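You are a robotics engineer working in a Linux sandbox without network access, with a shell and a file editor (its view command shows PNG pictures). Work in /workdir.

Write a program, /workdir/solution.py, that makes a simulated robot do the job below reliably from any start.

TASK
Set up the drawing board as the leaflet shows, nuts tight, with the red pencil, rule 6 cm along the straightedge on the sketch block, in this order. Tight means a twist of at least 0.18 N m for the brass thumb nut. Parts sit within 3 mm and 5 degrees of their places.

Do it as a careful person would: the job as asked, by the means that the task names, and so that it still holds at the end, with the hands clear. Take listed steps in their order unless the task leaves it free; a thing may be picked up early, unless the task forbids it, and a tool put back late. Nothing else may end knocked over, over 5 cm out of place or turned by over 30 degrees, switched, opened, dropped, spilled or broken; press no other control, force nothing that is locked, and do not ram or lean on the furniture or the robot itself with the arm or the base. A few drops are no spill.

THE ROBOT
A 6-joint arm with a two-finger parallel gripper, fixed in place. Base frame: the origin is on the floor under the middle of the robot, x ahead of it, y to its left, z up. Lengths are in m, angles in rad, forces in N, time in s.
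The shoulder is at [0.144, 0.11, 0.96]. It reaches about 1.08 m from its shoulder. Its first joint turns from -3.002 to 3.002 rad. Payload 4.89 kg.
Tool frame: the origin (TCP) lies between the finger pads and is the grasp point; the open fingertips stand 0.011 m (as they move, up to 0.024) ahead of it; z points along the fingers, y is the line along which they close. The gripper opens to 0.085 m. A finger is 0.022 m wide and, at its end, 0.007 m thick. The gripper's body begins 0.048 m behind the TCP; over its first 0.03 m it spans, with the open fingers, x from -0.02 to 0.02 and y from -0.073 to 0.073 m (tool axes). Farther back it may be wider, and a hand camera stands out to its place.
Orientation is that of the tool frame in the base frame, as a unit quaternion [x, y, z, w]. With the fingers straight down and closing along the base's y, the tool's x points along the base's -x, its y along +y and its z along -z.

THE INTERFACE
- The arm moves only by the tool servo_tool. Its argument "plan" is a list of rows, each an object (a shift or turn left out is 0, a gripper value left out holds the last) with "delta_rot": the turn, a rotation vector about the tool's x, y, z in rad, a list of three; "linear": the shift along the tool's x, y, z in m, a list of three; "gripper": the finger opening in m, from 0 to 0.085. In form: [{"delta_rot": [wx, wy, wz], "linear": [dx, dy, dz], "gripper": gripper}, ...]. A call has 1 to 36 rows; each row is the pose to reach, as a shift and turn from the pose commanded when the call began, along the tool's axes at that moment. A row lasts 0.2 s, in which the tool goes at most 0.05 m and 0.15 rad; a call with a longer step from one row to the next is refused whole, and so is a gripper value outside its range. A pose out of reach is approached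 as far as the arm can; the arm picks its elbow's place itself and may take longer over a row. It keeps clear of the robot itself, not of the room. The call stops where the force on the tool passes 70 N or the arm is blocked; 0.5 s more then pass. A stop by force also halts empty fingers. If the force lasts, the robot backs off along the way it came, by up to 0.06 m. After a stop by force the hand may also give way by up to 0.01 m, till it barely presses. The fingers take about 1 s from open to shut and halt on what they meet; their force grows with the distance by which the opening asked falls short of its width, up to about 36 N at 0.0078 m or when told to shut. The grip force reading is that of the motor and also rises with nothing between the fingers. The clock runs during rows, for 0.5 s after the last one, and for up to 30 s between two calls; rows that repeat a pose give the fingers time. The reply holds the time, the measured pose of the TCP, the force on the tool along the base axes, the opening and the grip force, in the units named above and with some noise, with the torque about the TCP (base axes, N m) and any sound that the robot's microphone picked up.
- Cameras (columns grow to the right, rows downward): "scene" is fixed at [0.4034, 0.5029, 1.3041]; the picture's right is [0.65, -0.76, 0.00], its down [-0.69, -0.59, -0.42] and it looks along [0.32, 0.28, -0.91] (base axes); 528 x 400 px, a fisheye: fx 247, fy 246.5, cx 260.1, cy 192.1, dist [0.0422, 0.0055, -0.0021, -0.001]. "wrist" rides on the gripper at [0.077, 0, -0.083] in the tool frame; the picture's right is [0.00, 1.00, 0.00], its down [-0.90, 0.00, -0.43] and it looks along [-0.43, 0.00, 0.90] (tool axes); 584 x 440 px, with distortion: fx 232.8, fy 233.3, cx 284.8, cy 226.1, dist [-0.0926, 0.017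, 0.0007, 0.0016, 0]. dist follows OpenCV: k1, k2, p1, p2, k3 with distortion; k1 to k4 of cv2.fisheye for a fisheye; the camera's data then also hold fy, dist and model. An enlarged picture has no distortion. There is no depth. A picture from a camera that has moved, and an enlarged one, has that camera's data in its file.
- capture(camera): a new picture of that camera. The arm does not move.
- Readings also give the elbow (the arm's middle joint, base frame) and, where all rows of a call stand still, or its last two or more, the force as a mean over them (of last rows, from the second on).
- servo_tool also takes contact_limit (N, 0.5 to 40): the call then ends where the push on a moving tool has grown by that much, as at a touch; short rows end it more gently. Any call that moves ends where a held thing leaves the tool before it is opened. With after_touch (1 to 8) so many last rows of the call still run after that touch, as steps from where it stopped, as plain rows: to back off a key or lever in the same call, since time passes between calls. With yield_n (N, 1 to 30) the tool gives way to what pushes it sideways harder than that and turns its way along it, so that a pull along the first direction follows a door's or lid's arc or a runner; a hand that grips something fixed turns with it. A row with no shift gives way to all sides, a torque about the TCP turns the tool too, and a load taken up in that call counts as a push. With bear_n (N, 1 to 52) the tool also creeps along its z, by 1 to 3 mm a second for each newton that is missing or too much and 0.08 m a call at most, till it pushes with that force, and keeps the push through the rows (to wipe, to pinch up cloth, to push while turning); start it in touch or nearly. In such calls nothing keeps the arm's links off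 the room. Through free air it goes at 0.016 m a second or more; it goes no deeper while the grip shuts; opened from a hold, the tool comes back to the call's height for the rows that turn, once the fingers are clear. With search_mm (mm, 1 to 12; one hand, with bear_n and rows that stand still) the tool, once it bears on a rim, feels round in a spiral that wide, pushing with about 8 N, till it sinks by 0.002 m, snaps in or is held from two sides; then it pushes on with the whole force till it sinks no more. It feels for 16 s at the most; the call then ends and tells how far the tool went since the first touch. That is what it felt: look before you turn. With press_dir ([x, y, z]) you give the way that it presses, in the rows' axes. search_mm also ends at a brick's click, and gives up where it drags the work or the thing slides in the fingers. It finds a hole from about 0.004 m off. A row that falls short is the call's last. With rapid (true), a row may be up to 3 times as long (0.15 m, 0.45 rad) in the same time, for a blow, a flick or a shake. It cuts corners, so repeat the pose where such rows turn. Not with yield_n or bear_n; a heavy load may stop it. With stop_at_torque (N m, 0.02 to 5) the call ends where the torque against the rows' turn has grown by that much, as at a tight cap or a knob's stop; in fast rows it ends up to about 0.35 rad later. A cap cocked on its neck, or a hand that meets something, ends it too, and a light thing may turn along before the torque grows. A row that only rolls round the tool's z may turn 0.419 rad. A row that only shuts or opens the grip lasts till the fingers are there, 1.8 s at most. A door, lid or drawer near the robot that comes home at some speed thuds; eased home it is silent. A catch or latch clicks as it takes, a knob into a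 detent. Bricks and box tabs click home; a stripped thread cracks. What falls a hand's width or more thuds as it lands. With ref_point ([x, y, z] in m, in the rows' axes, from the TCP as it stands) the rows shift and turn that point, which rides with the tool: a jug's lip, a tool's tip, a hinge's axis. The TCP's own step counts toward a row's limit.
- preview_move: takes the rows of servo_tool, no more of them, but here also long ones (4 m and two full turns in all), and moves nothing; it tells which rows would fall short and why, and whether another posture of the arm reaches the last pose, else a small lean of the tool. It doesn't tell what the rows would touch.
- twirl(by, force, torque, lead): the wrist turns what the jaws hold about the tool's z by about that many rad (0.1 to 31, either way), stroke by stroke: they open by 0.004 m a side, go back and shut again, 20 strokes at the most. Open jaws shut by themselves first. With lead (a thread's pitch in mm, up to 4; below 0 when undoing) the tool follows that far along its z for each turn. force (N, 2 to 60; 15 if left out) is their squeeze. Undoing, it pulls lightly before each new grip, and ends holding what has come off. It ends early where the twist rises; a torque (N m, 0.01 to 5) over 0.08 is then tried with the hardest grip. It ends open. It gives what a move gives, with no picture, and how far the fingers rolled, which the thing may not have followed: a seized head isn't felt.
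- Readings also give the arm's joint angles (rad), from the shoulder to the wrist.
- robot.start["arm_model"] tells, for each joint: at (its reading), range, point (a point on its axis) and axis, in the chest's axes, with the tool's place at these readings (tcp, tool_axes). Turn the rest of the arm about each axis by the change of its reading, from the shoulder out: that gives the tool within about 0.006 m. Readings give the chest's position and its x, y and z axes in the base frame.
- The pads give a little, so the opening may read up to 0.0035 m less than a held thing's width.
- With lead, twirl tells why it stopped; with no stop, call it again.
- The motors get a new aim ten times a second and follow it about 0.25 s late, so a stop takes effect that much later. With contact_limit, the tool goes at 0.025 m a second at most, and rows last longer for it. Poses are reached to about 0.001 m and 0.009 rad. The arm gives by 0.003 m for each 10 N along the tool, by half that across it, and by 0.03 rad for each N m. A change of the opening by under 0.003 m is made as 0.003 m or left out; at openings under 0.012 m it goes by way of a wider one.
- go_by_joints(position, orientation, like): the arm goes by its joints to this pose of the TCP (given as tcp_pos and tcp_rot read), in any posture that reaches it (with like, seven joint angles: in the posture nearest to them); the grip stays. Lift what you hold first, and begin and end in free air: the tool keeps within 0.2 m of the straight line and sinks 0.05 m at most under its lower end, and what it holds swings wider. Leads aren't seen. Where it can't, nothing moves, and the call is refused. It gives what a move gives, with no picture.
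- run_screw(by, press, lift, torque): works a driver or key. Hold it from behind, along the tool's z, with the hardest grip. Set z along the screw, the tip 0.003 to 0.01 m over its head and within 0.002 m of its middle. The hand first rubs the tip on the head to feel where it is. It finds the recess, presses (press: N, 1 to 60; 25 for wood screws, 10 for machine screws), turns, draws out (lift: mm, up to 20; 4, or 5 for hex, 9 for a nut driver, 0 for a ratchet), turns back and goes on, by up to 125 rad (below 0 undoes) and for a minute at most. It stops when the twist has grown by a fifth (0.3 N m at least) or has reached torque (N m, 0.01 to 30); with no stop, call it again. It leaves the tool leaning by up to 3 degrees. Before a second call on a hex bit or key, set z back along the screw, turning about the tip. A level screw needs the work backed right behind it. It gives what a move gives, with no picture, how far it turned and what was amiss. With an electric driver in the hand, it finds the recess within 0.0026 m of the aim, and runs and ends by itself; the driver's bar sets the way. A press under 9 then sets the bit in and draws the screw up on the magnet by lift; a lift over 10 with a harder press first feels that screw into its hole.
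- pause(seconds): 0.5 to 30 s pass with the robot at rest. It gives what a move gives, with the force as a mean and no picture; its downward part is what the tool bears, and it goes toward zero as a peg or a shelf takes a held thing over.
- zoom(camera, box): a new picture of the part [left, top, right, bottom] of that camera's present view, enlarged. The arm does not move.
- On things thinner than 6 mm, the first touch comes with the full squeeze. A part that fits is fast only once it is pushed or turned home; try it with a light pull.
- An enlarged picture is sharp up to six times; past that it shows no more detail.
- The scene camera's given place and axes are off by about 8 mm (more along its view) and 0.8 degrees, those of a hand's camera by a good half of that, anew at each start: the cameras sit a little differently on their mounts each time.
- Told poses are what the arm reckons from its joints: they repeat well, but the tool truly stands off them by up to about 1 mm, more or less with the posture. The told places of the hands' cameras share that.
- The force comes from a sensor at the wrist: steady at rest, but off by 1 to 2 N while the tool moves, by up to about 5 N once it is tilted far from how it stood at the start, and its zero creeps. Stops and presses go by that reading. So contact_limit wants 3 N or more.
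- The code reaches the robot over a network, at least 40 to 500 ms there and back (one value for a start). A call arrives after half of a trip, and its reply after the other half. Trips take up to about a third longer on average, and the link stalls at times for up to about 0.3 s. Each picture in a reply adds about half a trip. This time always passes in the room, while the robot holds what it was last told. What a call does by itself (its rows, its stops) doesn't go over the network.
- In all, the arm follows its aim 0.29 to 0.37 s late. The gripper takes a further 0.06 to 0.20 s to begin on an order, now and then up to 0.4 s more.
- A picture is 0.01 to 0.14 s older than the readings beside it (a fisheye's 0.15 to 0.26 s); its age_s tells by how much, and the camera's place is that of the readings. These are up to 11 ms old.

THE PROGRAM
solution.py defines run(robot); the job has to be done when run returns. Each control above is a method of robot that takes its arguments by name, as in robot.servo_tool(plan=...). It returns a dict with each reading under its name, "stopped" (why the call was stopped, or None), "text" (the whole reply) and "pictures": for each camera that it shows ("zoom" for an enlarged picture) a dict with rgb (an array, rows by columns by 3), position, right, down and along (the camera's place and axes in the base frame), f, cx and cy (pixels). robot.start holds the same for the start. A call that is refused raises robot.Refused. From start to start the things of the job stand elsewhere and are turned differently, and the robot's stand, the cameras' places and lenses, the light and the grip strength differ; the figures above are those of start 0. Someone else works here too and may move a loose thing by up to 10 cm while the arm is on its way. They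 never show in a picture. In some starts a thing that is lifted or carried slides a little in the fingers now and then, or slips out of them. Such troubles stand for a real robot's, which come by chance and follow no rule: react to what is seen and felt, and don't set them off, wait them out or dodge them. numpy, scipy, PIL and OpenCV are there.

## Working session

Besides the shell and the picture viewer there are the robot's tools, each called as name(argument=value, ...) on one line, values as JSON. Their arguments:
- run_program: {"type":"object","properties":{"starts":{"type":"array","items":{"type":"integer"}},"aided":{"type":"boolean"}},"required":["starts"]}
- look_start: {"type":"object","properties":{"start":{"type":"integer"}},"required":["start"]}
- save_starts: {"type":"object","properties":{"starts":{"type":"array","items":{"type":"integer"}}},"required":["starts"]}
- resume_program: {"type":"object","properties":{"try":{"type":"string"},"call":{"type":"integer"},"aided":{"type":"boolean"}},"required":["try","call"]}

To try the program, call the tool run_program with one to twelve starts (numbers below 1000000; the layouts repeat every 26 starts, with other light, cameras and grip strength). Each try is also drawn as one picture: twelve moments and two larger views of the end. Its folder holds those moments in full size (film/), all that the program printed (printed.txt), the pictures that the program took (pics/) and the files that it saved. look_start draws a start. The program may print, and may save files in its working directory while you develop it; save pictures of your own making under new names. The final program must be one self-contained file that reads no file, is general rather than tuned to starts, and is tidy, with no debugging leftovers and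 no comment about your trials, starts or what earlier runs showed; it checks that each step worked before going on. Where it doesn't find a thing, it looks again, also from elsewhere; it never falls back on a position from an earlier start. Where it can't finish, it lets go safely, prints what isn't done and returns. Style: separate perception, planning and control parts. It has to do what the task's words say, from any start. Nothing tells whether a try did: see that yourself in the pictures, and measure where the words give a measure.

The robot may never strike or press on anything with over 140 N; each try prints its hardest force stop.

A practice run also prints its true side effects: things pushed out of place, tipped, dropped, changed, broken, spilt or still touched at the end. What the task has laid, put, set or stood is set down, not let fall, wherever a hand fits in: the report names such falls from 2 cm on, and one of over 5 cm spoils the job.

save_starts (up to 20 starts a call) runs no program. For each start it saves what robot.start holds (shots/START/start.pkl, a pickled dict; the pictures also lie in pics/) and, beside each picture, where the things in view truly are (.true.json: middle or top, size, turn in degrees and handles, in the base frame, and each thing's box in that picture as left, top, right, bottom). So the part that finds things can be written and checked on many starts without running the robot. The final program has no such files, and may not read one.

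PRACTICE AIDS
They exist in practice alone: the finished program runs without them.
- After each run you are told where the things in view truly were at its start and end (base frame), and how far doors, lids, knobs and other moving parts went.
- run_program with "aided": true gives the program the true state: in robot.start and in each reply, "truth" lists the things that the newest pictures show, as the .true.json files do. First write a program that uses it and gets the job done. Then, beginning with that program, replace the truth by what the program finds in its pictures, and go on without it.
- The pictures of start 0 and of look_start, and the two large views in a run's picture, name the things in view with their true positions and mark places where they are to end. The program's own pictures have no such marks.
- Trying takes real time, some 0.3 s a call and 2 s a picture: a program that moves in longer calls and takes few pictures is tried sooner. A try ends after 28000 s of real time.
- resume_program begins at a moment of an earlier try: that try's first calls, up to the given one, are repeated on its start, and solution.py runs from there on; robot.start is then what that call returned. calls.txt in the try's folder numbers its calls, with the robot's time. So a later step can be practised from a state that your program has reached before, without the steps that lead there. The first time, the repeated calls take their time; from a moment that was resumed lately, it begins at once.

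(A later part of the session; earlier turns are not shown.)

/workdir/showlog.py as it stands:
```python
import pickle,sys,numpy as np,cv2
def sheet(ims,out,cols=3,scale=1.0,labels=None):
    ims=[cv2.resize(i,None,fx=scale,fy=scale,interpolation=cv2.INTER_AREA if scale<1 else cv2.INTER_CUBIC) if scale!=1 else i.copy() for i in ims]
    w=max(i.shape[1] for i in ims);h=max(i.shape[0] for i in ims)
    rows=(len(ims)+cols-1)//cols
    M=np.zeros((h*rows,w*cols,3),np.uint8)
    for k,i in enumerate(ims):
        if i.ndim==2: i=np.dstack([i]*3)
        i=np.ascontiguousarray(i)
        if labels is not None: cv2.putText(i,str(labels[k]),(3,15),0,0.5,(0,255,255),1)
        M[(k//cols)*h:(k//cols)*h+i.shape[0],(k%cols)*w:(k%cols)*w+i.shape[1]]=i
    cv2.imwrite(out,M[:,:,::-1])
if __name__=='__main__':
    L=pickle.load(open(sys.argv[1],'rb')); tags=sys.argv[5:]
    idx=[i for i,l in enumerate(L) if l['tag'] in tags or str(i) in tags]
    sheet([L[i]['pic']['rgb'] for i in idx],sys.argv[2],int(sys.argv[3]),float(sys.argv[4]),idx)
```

View /workdir/tmp/a.png

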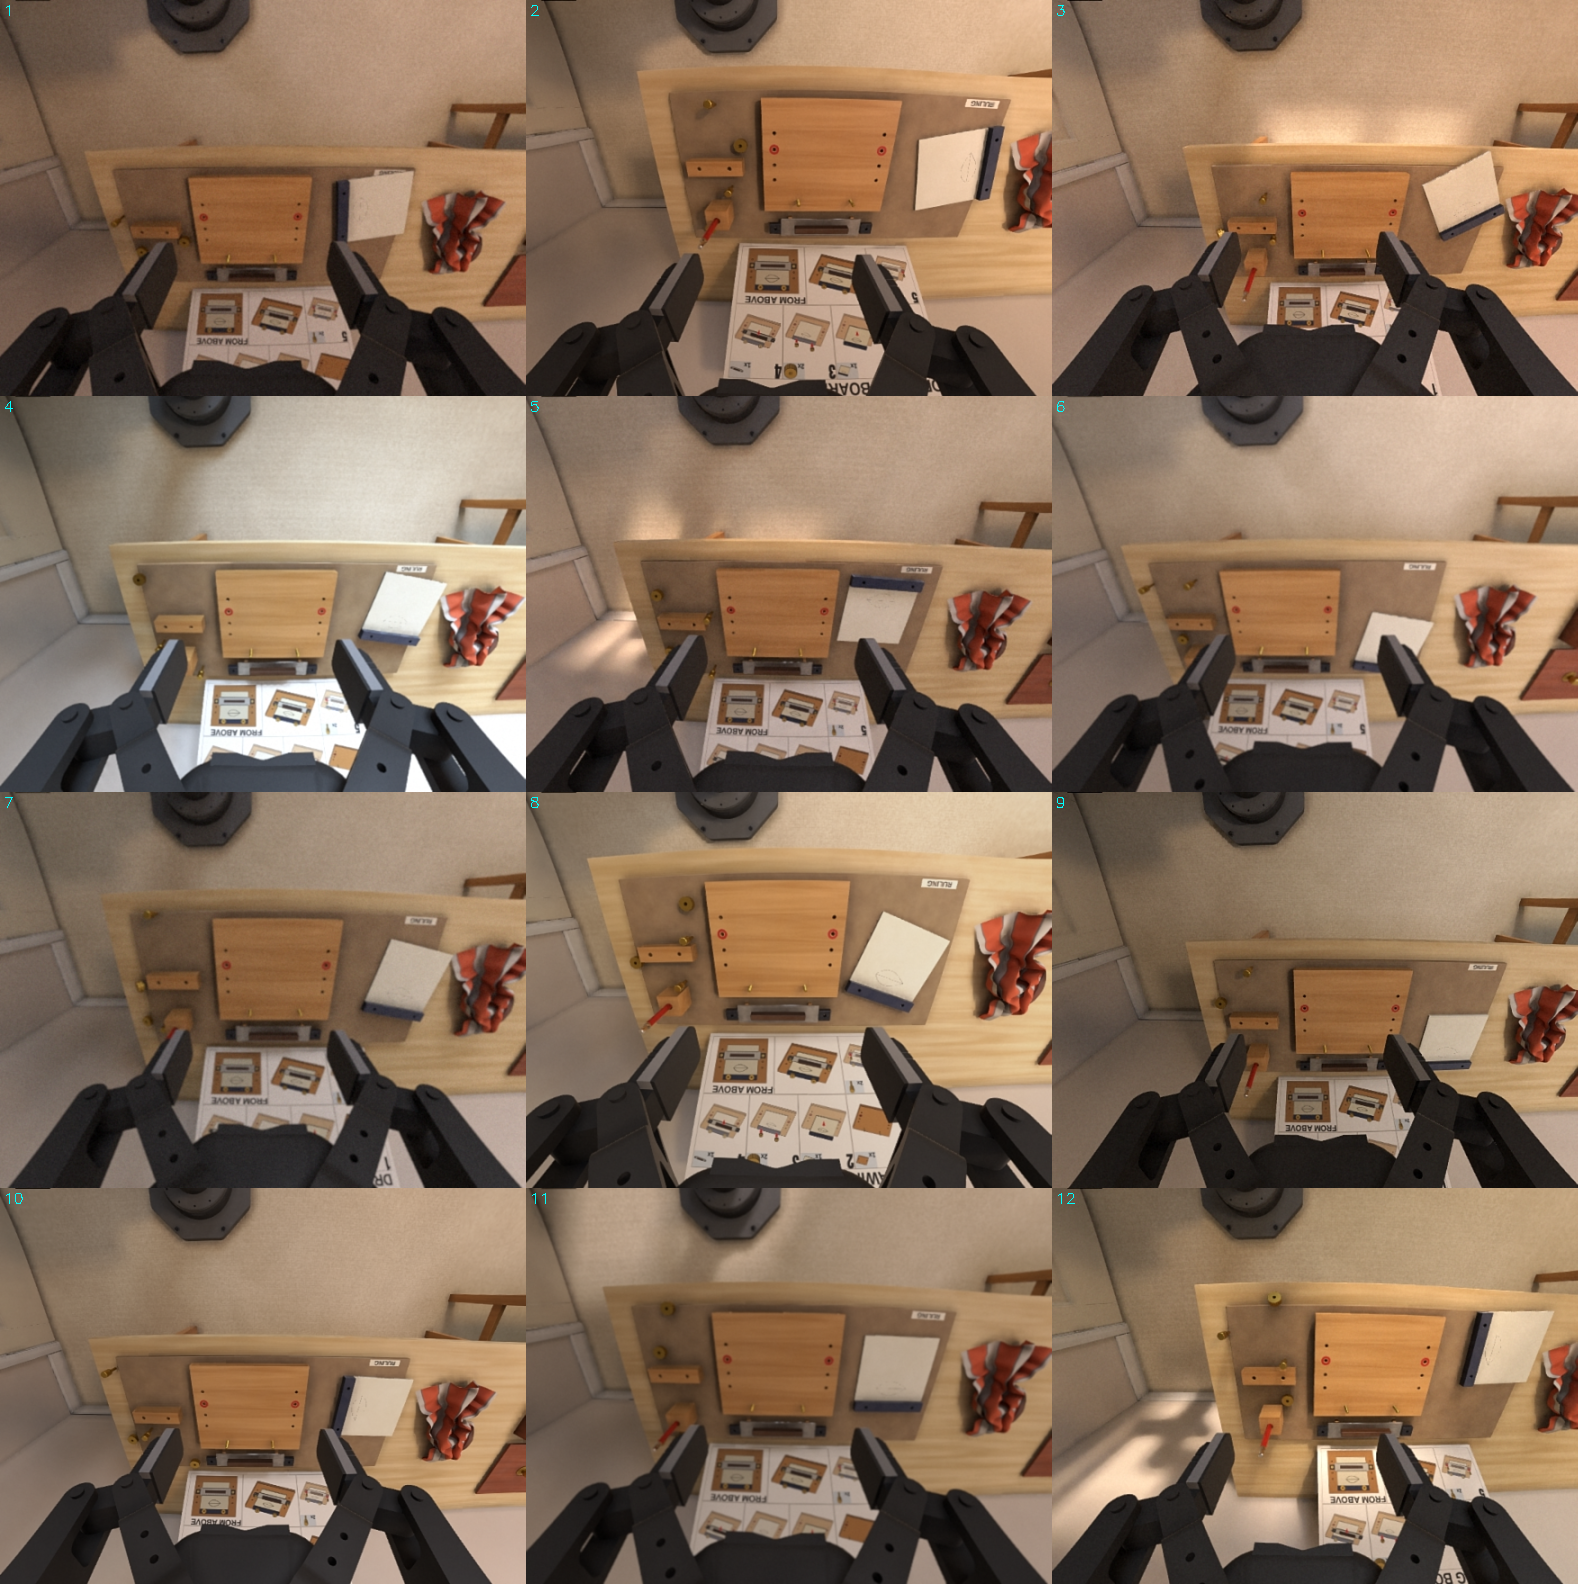

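```bash
cd /workdir && python3 - <<'E'
import pickle
from showlog import sheet
ims=[];lab=[]
for s in range(1,13):
    L=pickle.load(open(f'runs/011_start{s}/log.pkl','rb'))
    l=[l for l in L if l['tag']=='parts'][0]
    ims.append(l['pic']['rgb'][60:360,90:490]); lab.append(s)
sheet(ims,'tmp/a.png',4,1.0,lab)
ims=[];lab=[]
for s in range(1,13):
    L=pickle.load(open(f'runs/011_start{s}/log.pkl','rb'))
    for l in [l for l in L if l['tag']=='partz'][:8]:
        ims.append(l['pic']['rgb']); lab.append(s)
print(ims[0].shape)
sheet(ims,'tmp/b.png',8,0.33,lab)
E
```

```text
(443, 584, 3)
```

View /workdir/tmp/a.png

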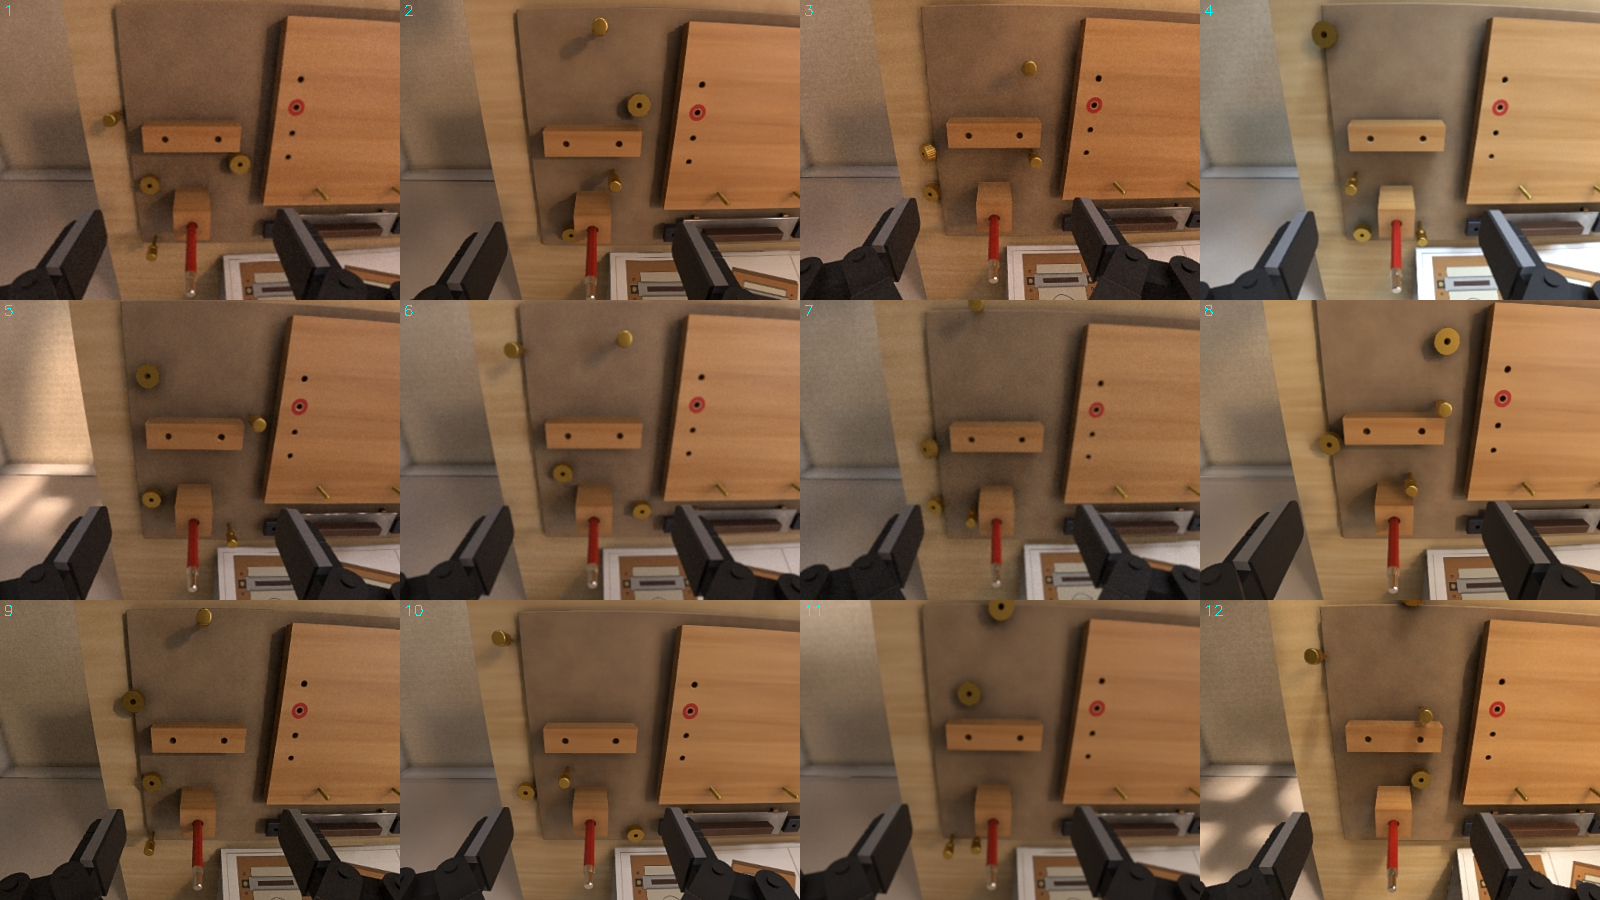

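View /workdir/tmp/b.png

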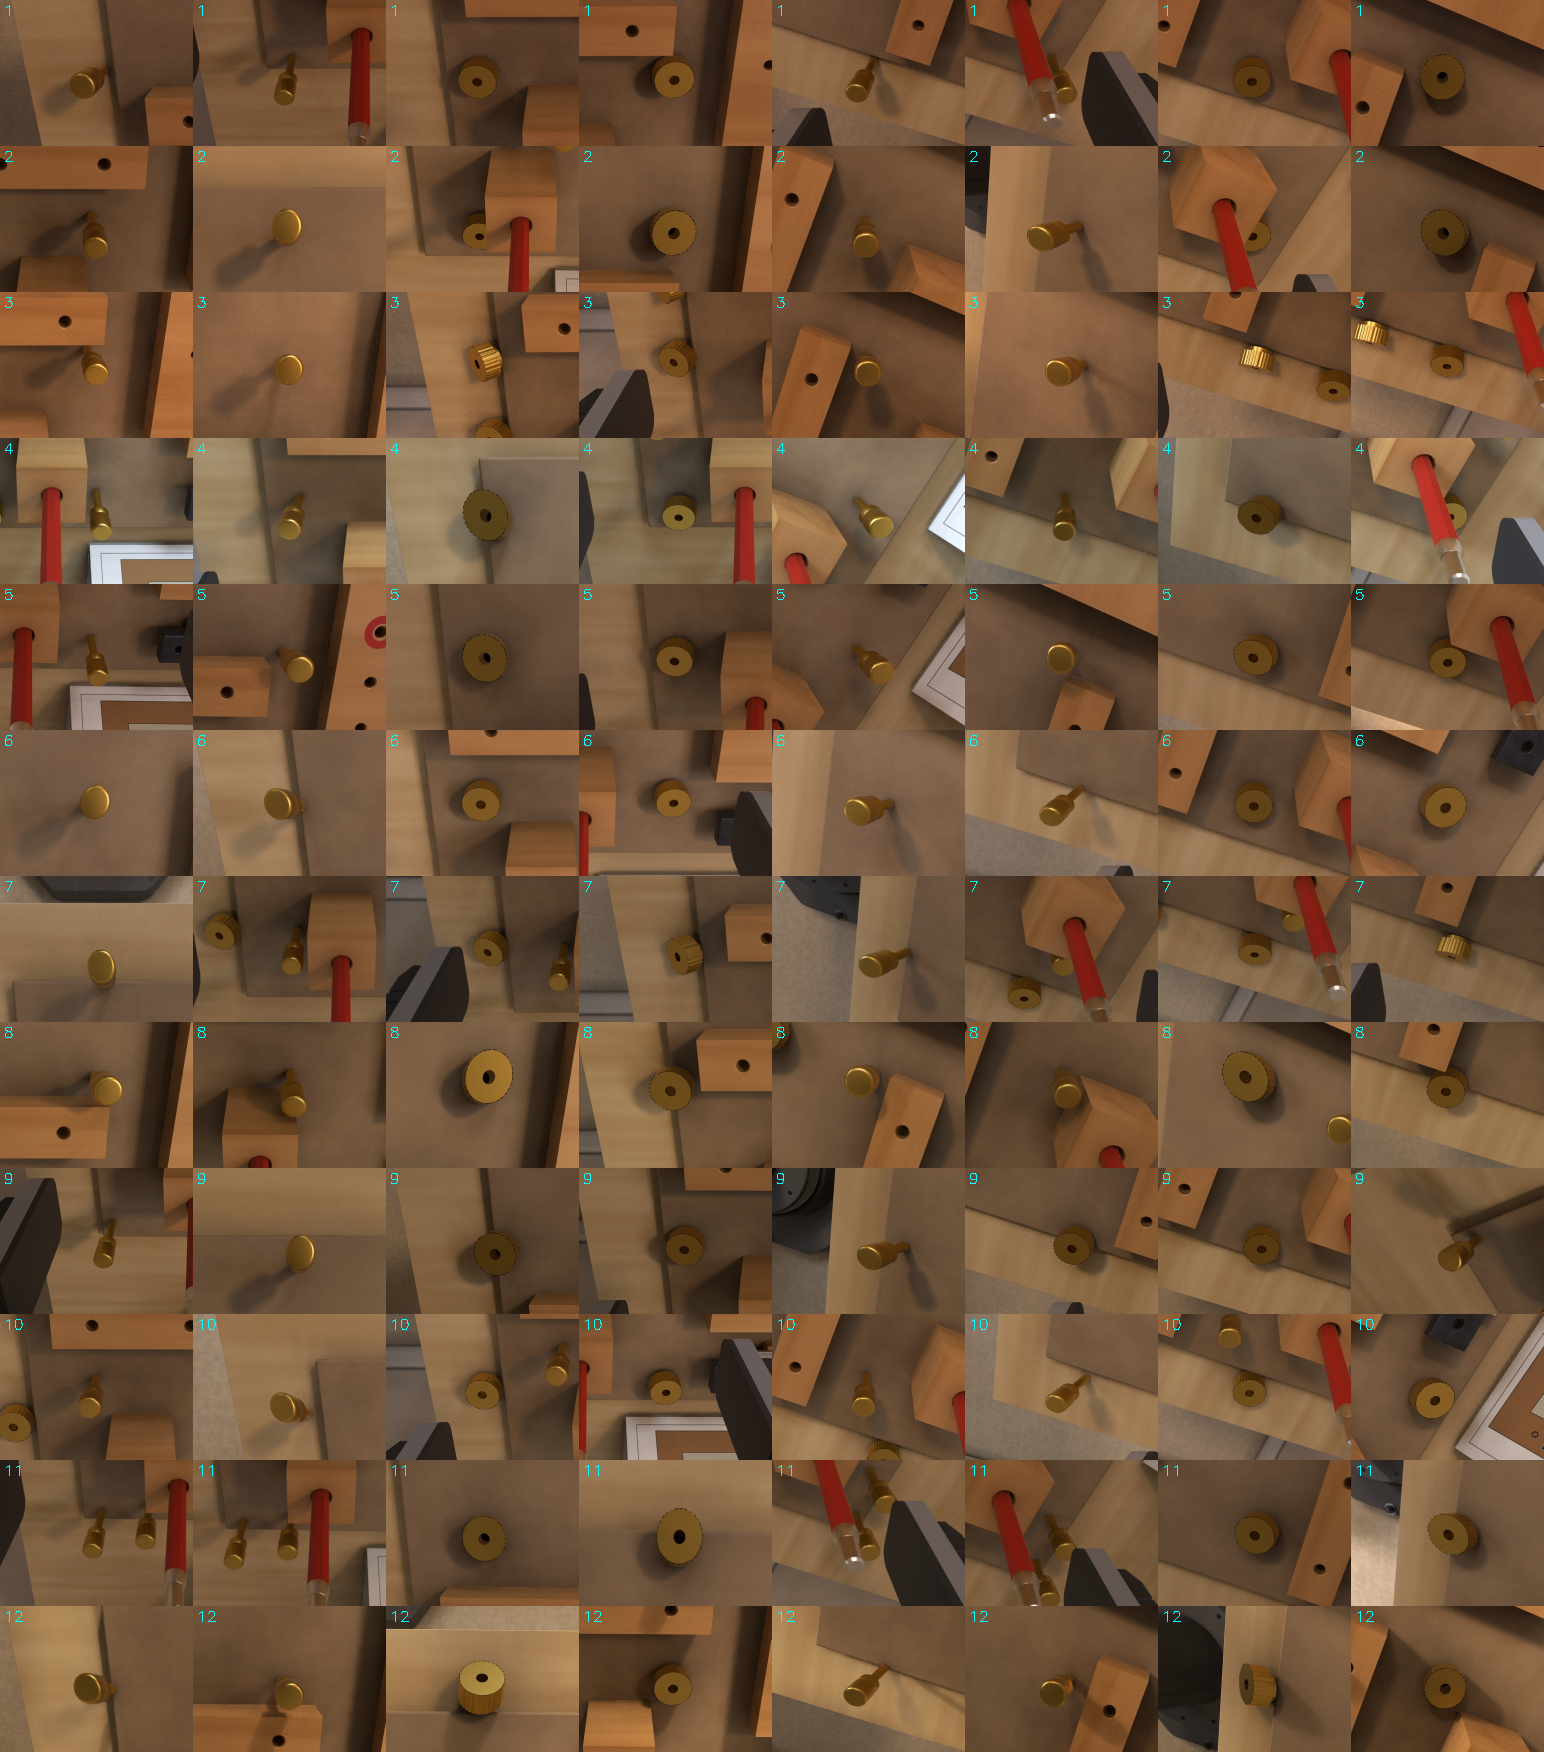

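```bash
cd /workdir && python3 - <<'E'
import pickle,cv2,numpy as np
from showlog import sheet
def feat(rgb,s):
    im=cv2.GaussianBlur(rgb.astype(np.float32),(0,0),s)+4
    l=np.log(im); return l[...,1]-l[...,2], l[...,0]-l[...,1]
def br(rgb,s):
    a,b=feat(rgb,s); v=a-b
    return cv2.applyColorMap(np.clip((v+0.2)*230,0,255).astype(np.uint8),cv2.COLORMAP_TURBO)[...,::-1]
ims=[];lab=[]
for s in range(1,13):
    L=pickle.load(open(f'runs/011_start{s}/log.pkl','rb'))
    l=[l for l in L if l['tag']=='parts'][0]
    ims.append(br(l['pic']['rgb'],0.8)[60:360,90:490]); lab.append(s)
sheet(ims,'tmp/a.png',4,1.0,lab)
ims=[];lab=[]
for s in range(1,13):
    L=pickle.load(open(f'runs/011_start{s}/log.pkl','rb'))
    for l in [l for l in L if l['tag']=='partz'][:8]:
        ims.append(br(l['pic']['rgb'],1.5)); lab.append(s)
sheet(ims,'tmp/b.png',8,0.33,lab)
E
```

```text
(no output)
```

View /workdir/tmp/a.png

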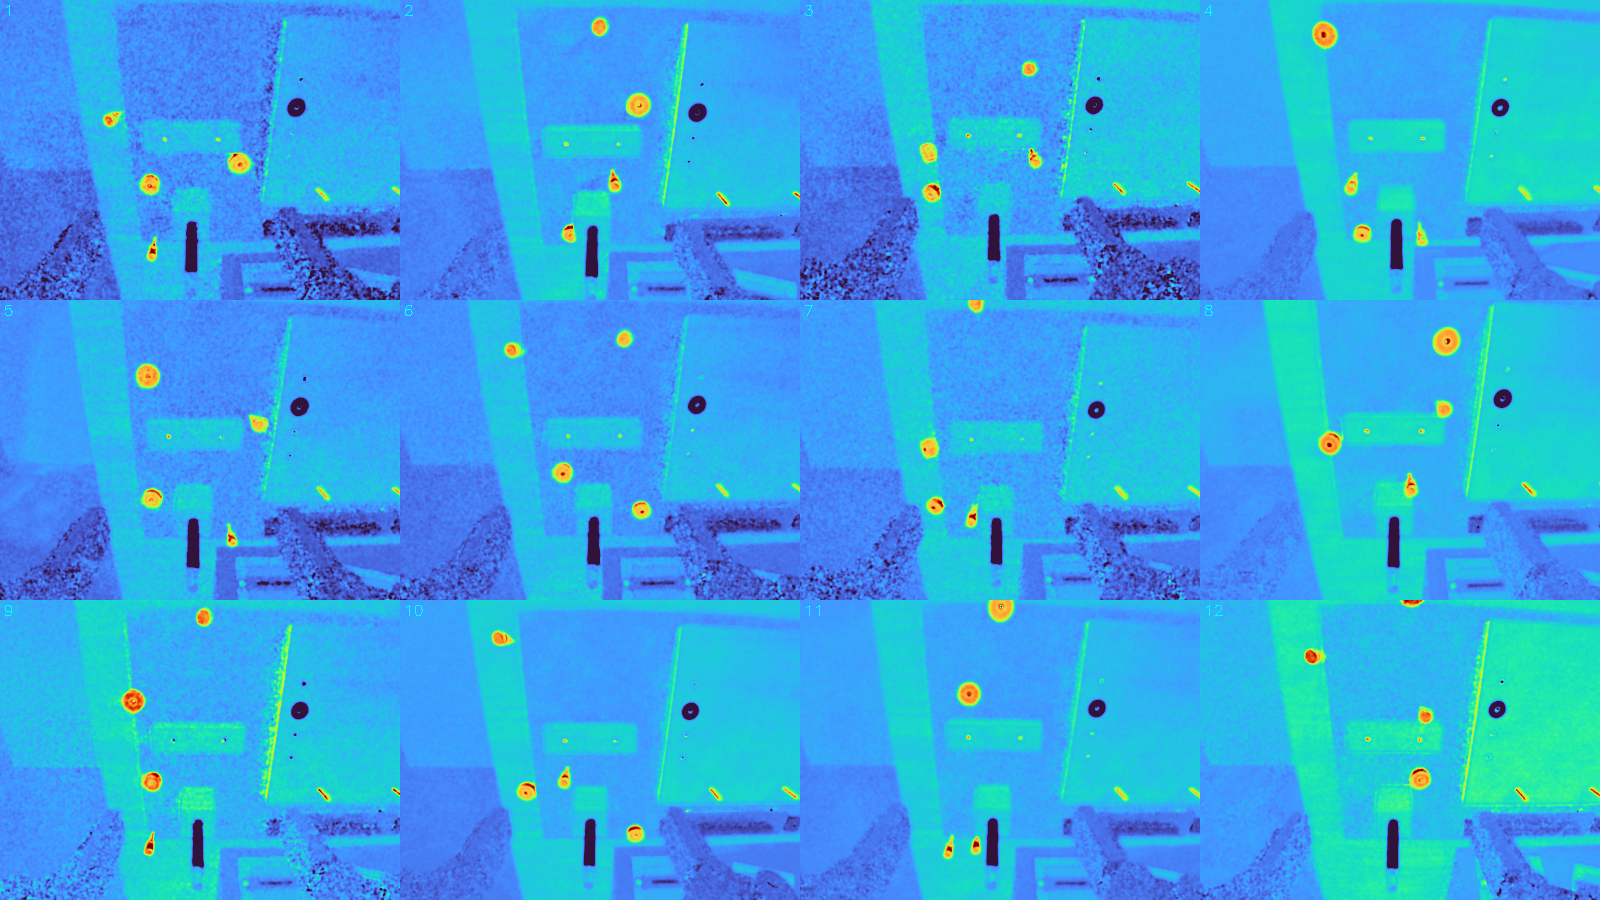

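View /workdir/tmp/b.png

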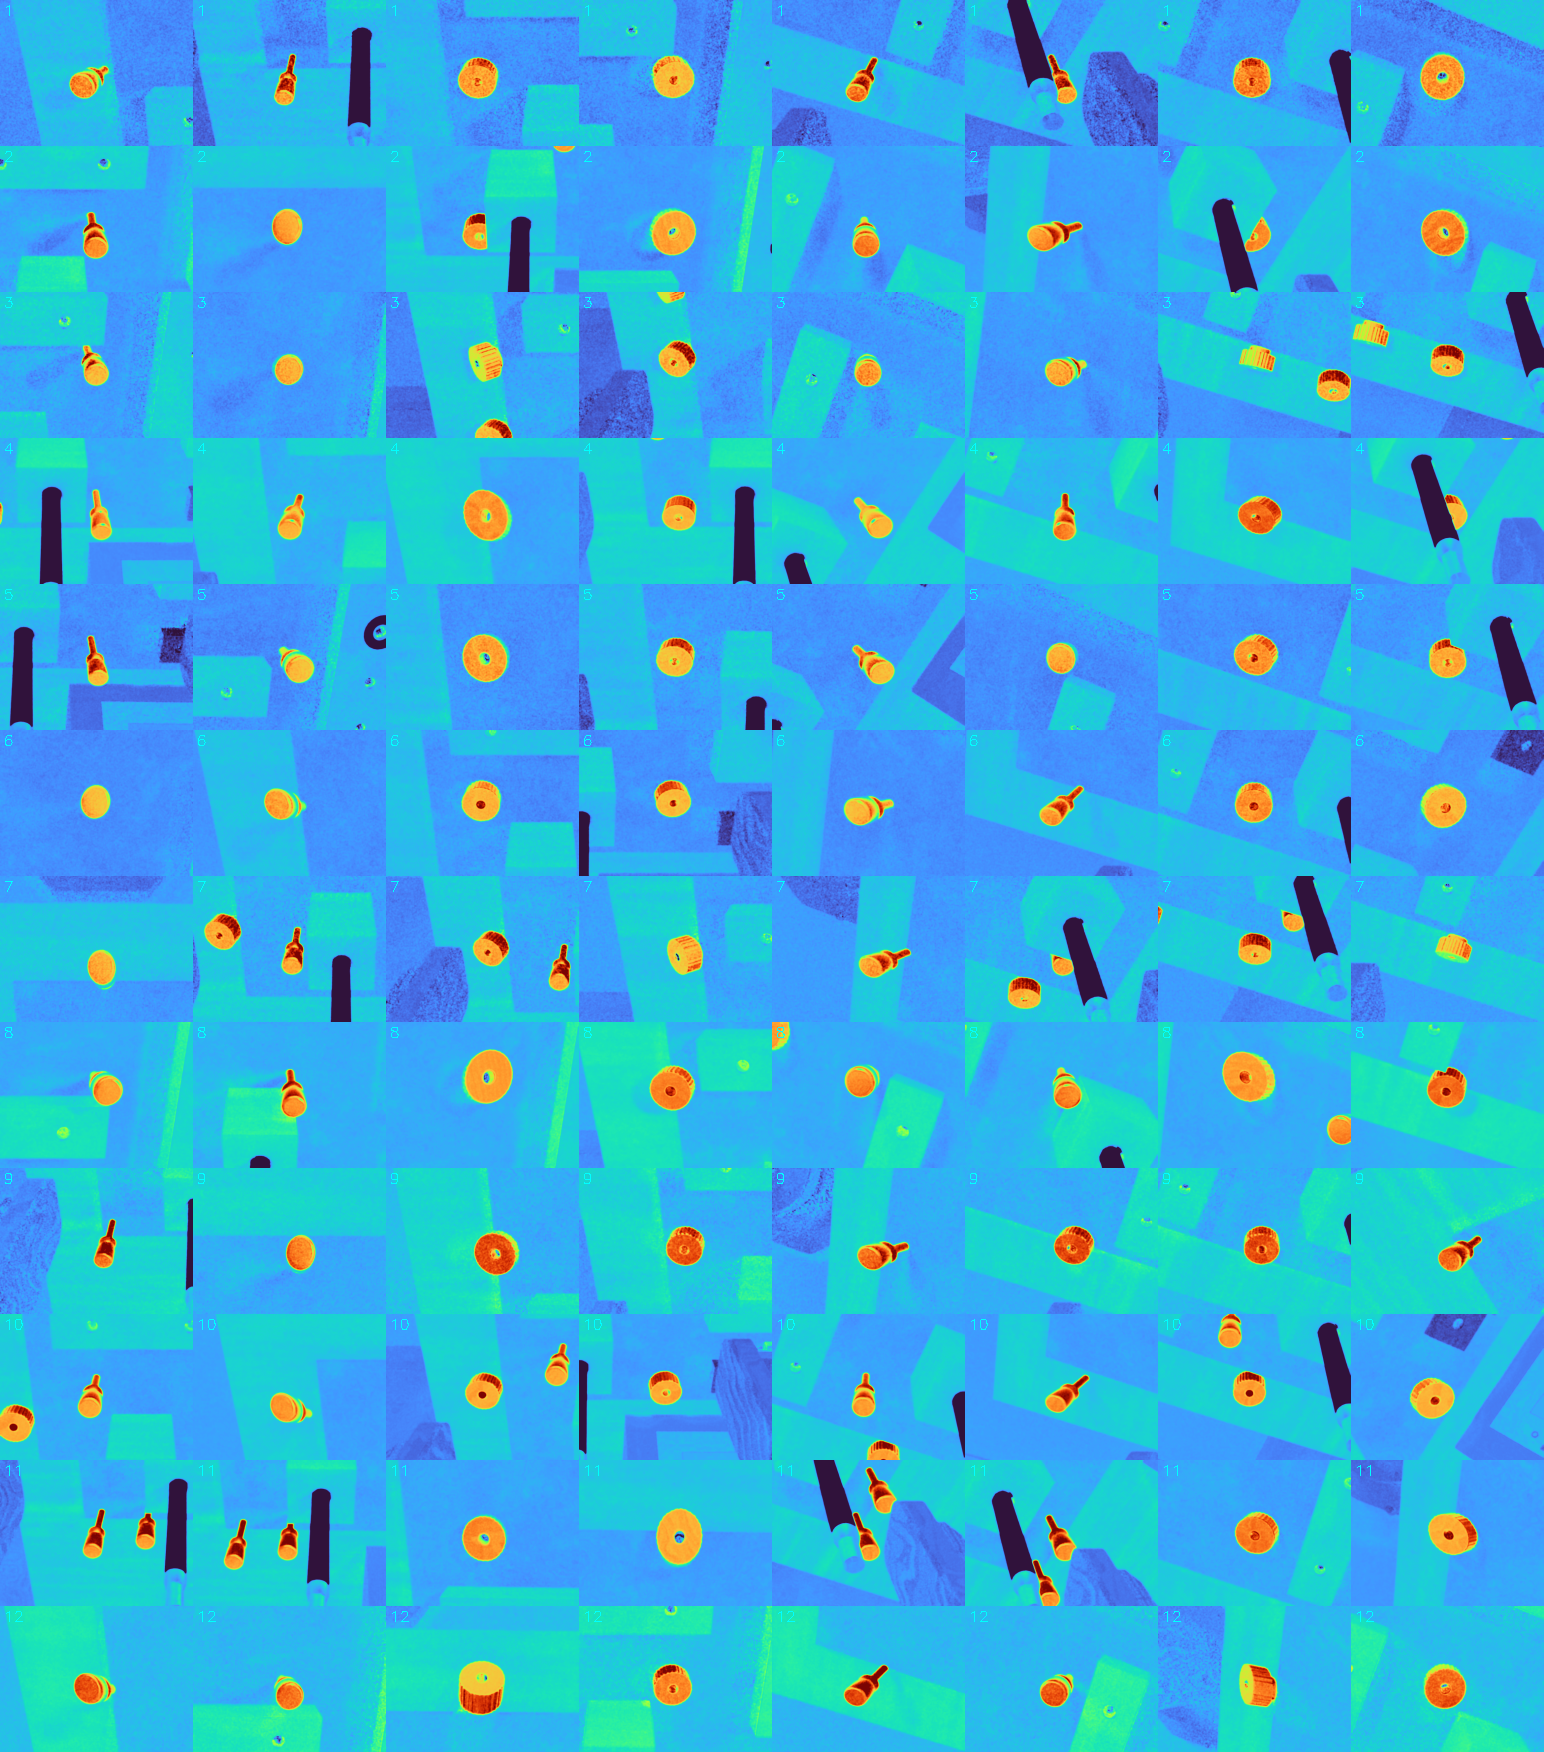

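```bash
cd /workdir && python3 - <<'E'
import pickle,cv2,numpy as np
from showlog import sheet
ims=[];lab=[]
for s in [1,3,4,9,11,12]:
    L=pickle.load(open(f'runs/011_start{s}/log.pkl','rb'))
    ims.append(L[12]['pic']['rgb']); lab.append(s)
for s in [1,4,11]:
    L=pickle.load(open(f'runs/011_start{s}/log.pkl','rb'))
    ims.append(L[7]['pic']['rgb']); lab.append(s)
sheet(ims,'tmp/a.png',3,0.9,lab)
for r in ['006_start8','007_start8','007_start11','008_start8','009_start8','004_start0']:
    L=pickle.load(open(f'runs/{r}/log.pkl','rb'))
    print(r,[(i,l['tag']) for i,l in enumerate(L)], L[0].keys())
E
```

```text
006_start8 [(0, 'v'), (1, 'v'), (2, 'v'), (3, 'v'), (4, 'v'), (5, 'v'), (6, 'v'), (7, 'v'), (8, 'v'), (9, 'v'), (10, 'v'), (11, 'v'), (12, 'v'), (13, 'v'), (14, 'v'), (15, 'v')] dict_keys(['pic', 'p', 'R', 'tag', 'truth', 'box', 'w'])
007_start8 [(0, 'v'), (1, 'v'), (2, 'v'), (3, 'v'), (4, 'v'), (5, 'v'), (6, 'v')] dict_keys(['pic', 'p', 'R', 'tag', 'truth', 'box', 'w'])
007_start11 [(0, 'v'), (1, 'v'), (2, 'v'), (3, 'v'), (4, 'v'), (5, 'v'), (6, 'v')] dict_keys(['pic', 'p', 'R', 'tag', 'truth', 'box', 'w'])
008_start8 [(0, 'v'), (1, 'v'), (2, 'v'), (3, 'v'), (4, 'v'), (5, 'v'), (6, 'v'), (7, 'v'), (8, 'v'), (9, 'v'), (10, 'v'), (11, 'v'), (12, 'v'), (13, 'v'), (14, 'v'), (15, 'v')] dict_keys(['pic', 'p', 'R', 'tag', 'truth', 'box', 'w'])
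009_start8 [(0, 'v'), (1, 'v'), (2, 'v'), (3, 'v'), (4, 'v'), (5, 'v'), (6, 'v'), (7, 'v'), (8, 'v'), (9, 'v'), (10, 'v'), (11, 'v'), (12, 'v'), (13, 'v'), (14, 'v'), (15, 'v'), (16, 'v'), (17, 'v'), (18, 'v'), (19, 'v'), (20, 'v'), (21, 'v'), (22, 'v')] dict_keys(['pic', 'p', 'R', 'tag', 'truth', 'box', 'w'])
004_start0 [(0, 'cal'), (1, 'ring'), (2, 'ring'), (3, 'stud'), (4, 'cal'), (5, 'ring'), (6, 'ring'), (7, 'stud'), (8, 'cal'), (9, 'ring'), (10, 'ring'), (11, 'stud'), (12, 'cal'), (13, 'ring'), (14, 'ring'), (15, 'stud'), (16, 'cal'), (17, 'ring'), (18, 'ring'), (19, 'stud'), (20, 'cal'), (21, 'ring'), (22, 'ring'), (23, 'stud'), (24, 'cal'), (25, 'ring'), (26, 'ring'), (27, 'stud'), (28, 'cal'), (29, 'ring'), (30, 'ring'), (31, 'stud'), (32, 'obj'), (33, 'se'), (34, 'se'), (35, 'se'), (36, 'obj'), (37, 'se'), (38, 'se'), (39, 'se'), (40, 'obj'), (41, 'se'), (42, 'se'), (43, 'se'), (44, 'obj'), (45, 'sp'), (46, 'sp'), (47, 'sp'), (48, 'obj'), (49, 'sp'), (50, 'sp'), (51, 'sp'), (52, 'obj'), (53, 'nut'), (54, 'peg'), (55, 'nut'), (56, 'obj'), (57, 'nut'), (58, 'peg'), (59, 'nut'), (60, 'obj'), (61, 'pen'), (62, 'pen')] dict_keys(['pic', 'p', 'R', 'tag', 'truth', 'box', 'w'])
```

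View /workdir/tmp/a.png

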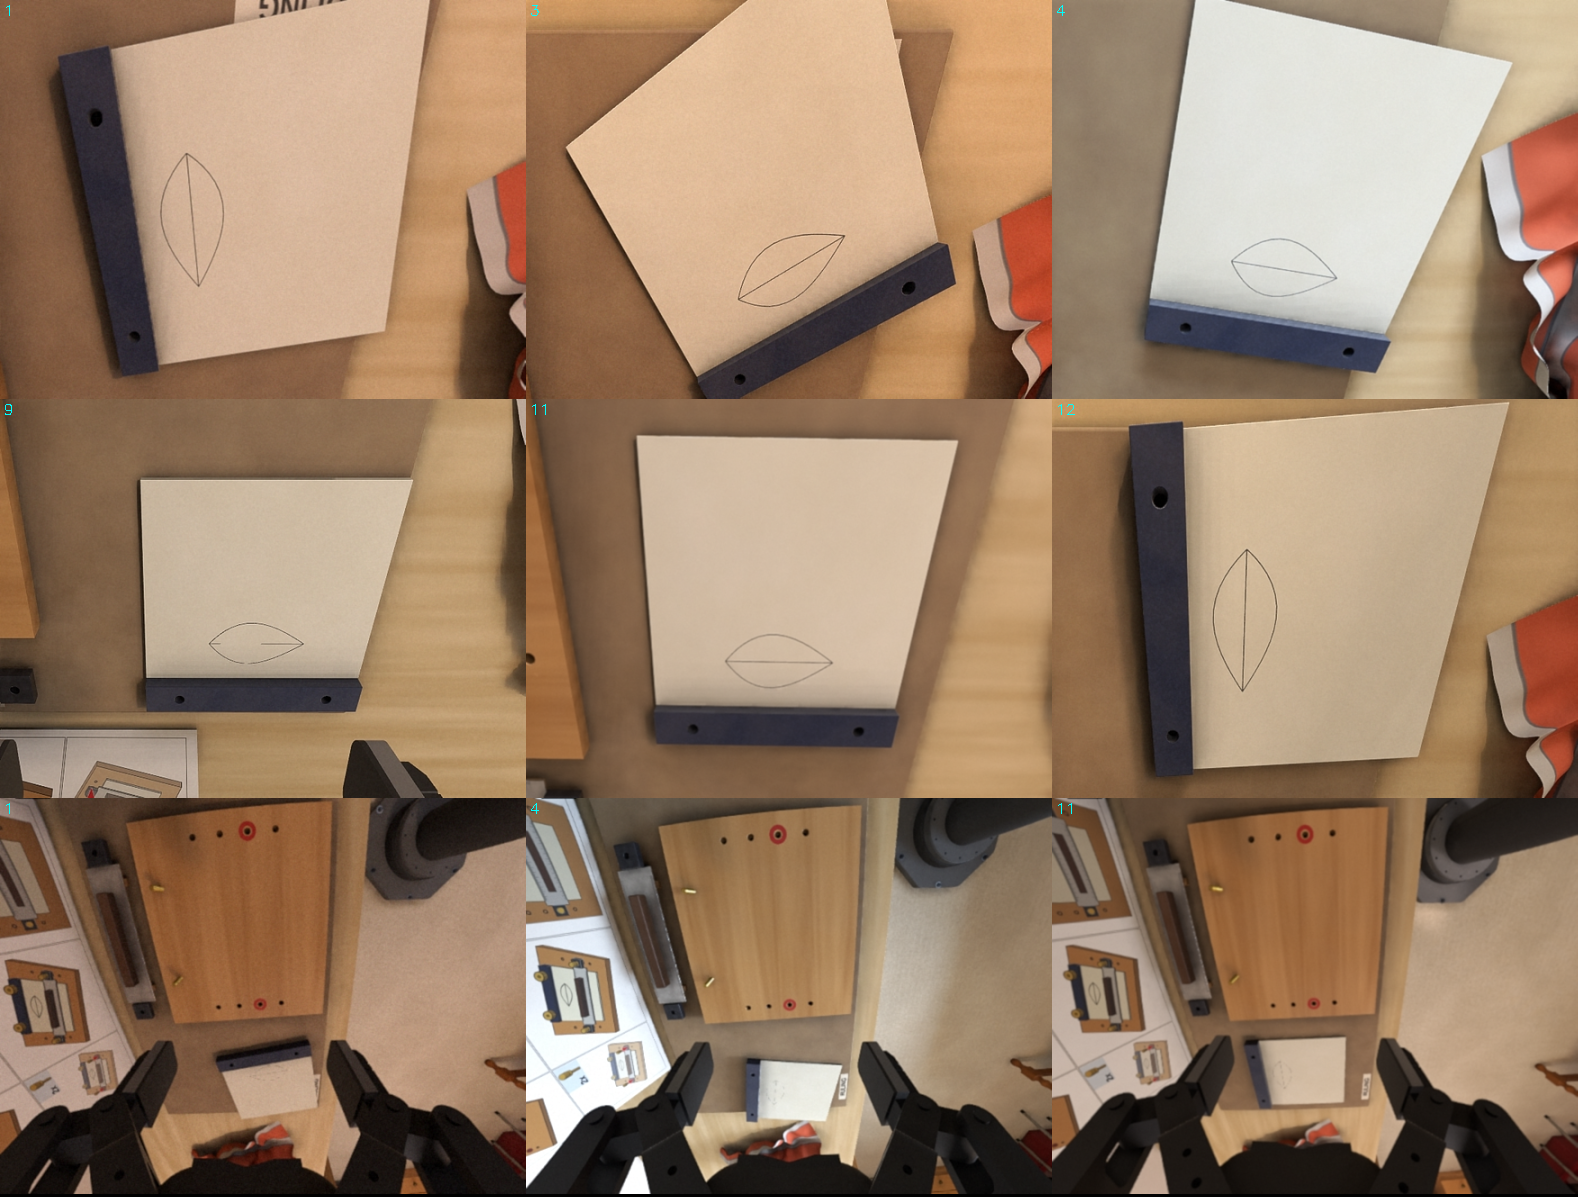

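```bash
cd /workdir && python3 - <<'E'
import pickle,cv2,numpy as np
from showlog import sheet
ims=[];lab=[]
for r,idx in [('007_start11',[1,2,3]),('008_start8',[1,2,3,4,5]),('009_start8',[0,1,2,3,4,5,6,7,8,9,12,13,14,15,16,17,18,19,20,21,22])]:
    L=pickle.load(open(f'runs/{r}/log.pkl','rb'))
    for i in idx: ims.append(L[i]['pic']['rgb']); lab.append(f'{r[:3]} {i}')
sheet(ims,'tmp/a.png',5,0.55,lab)
E
```

```text
(no output)
```

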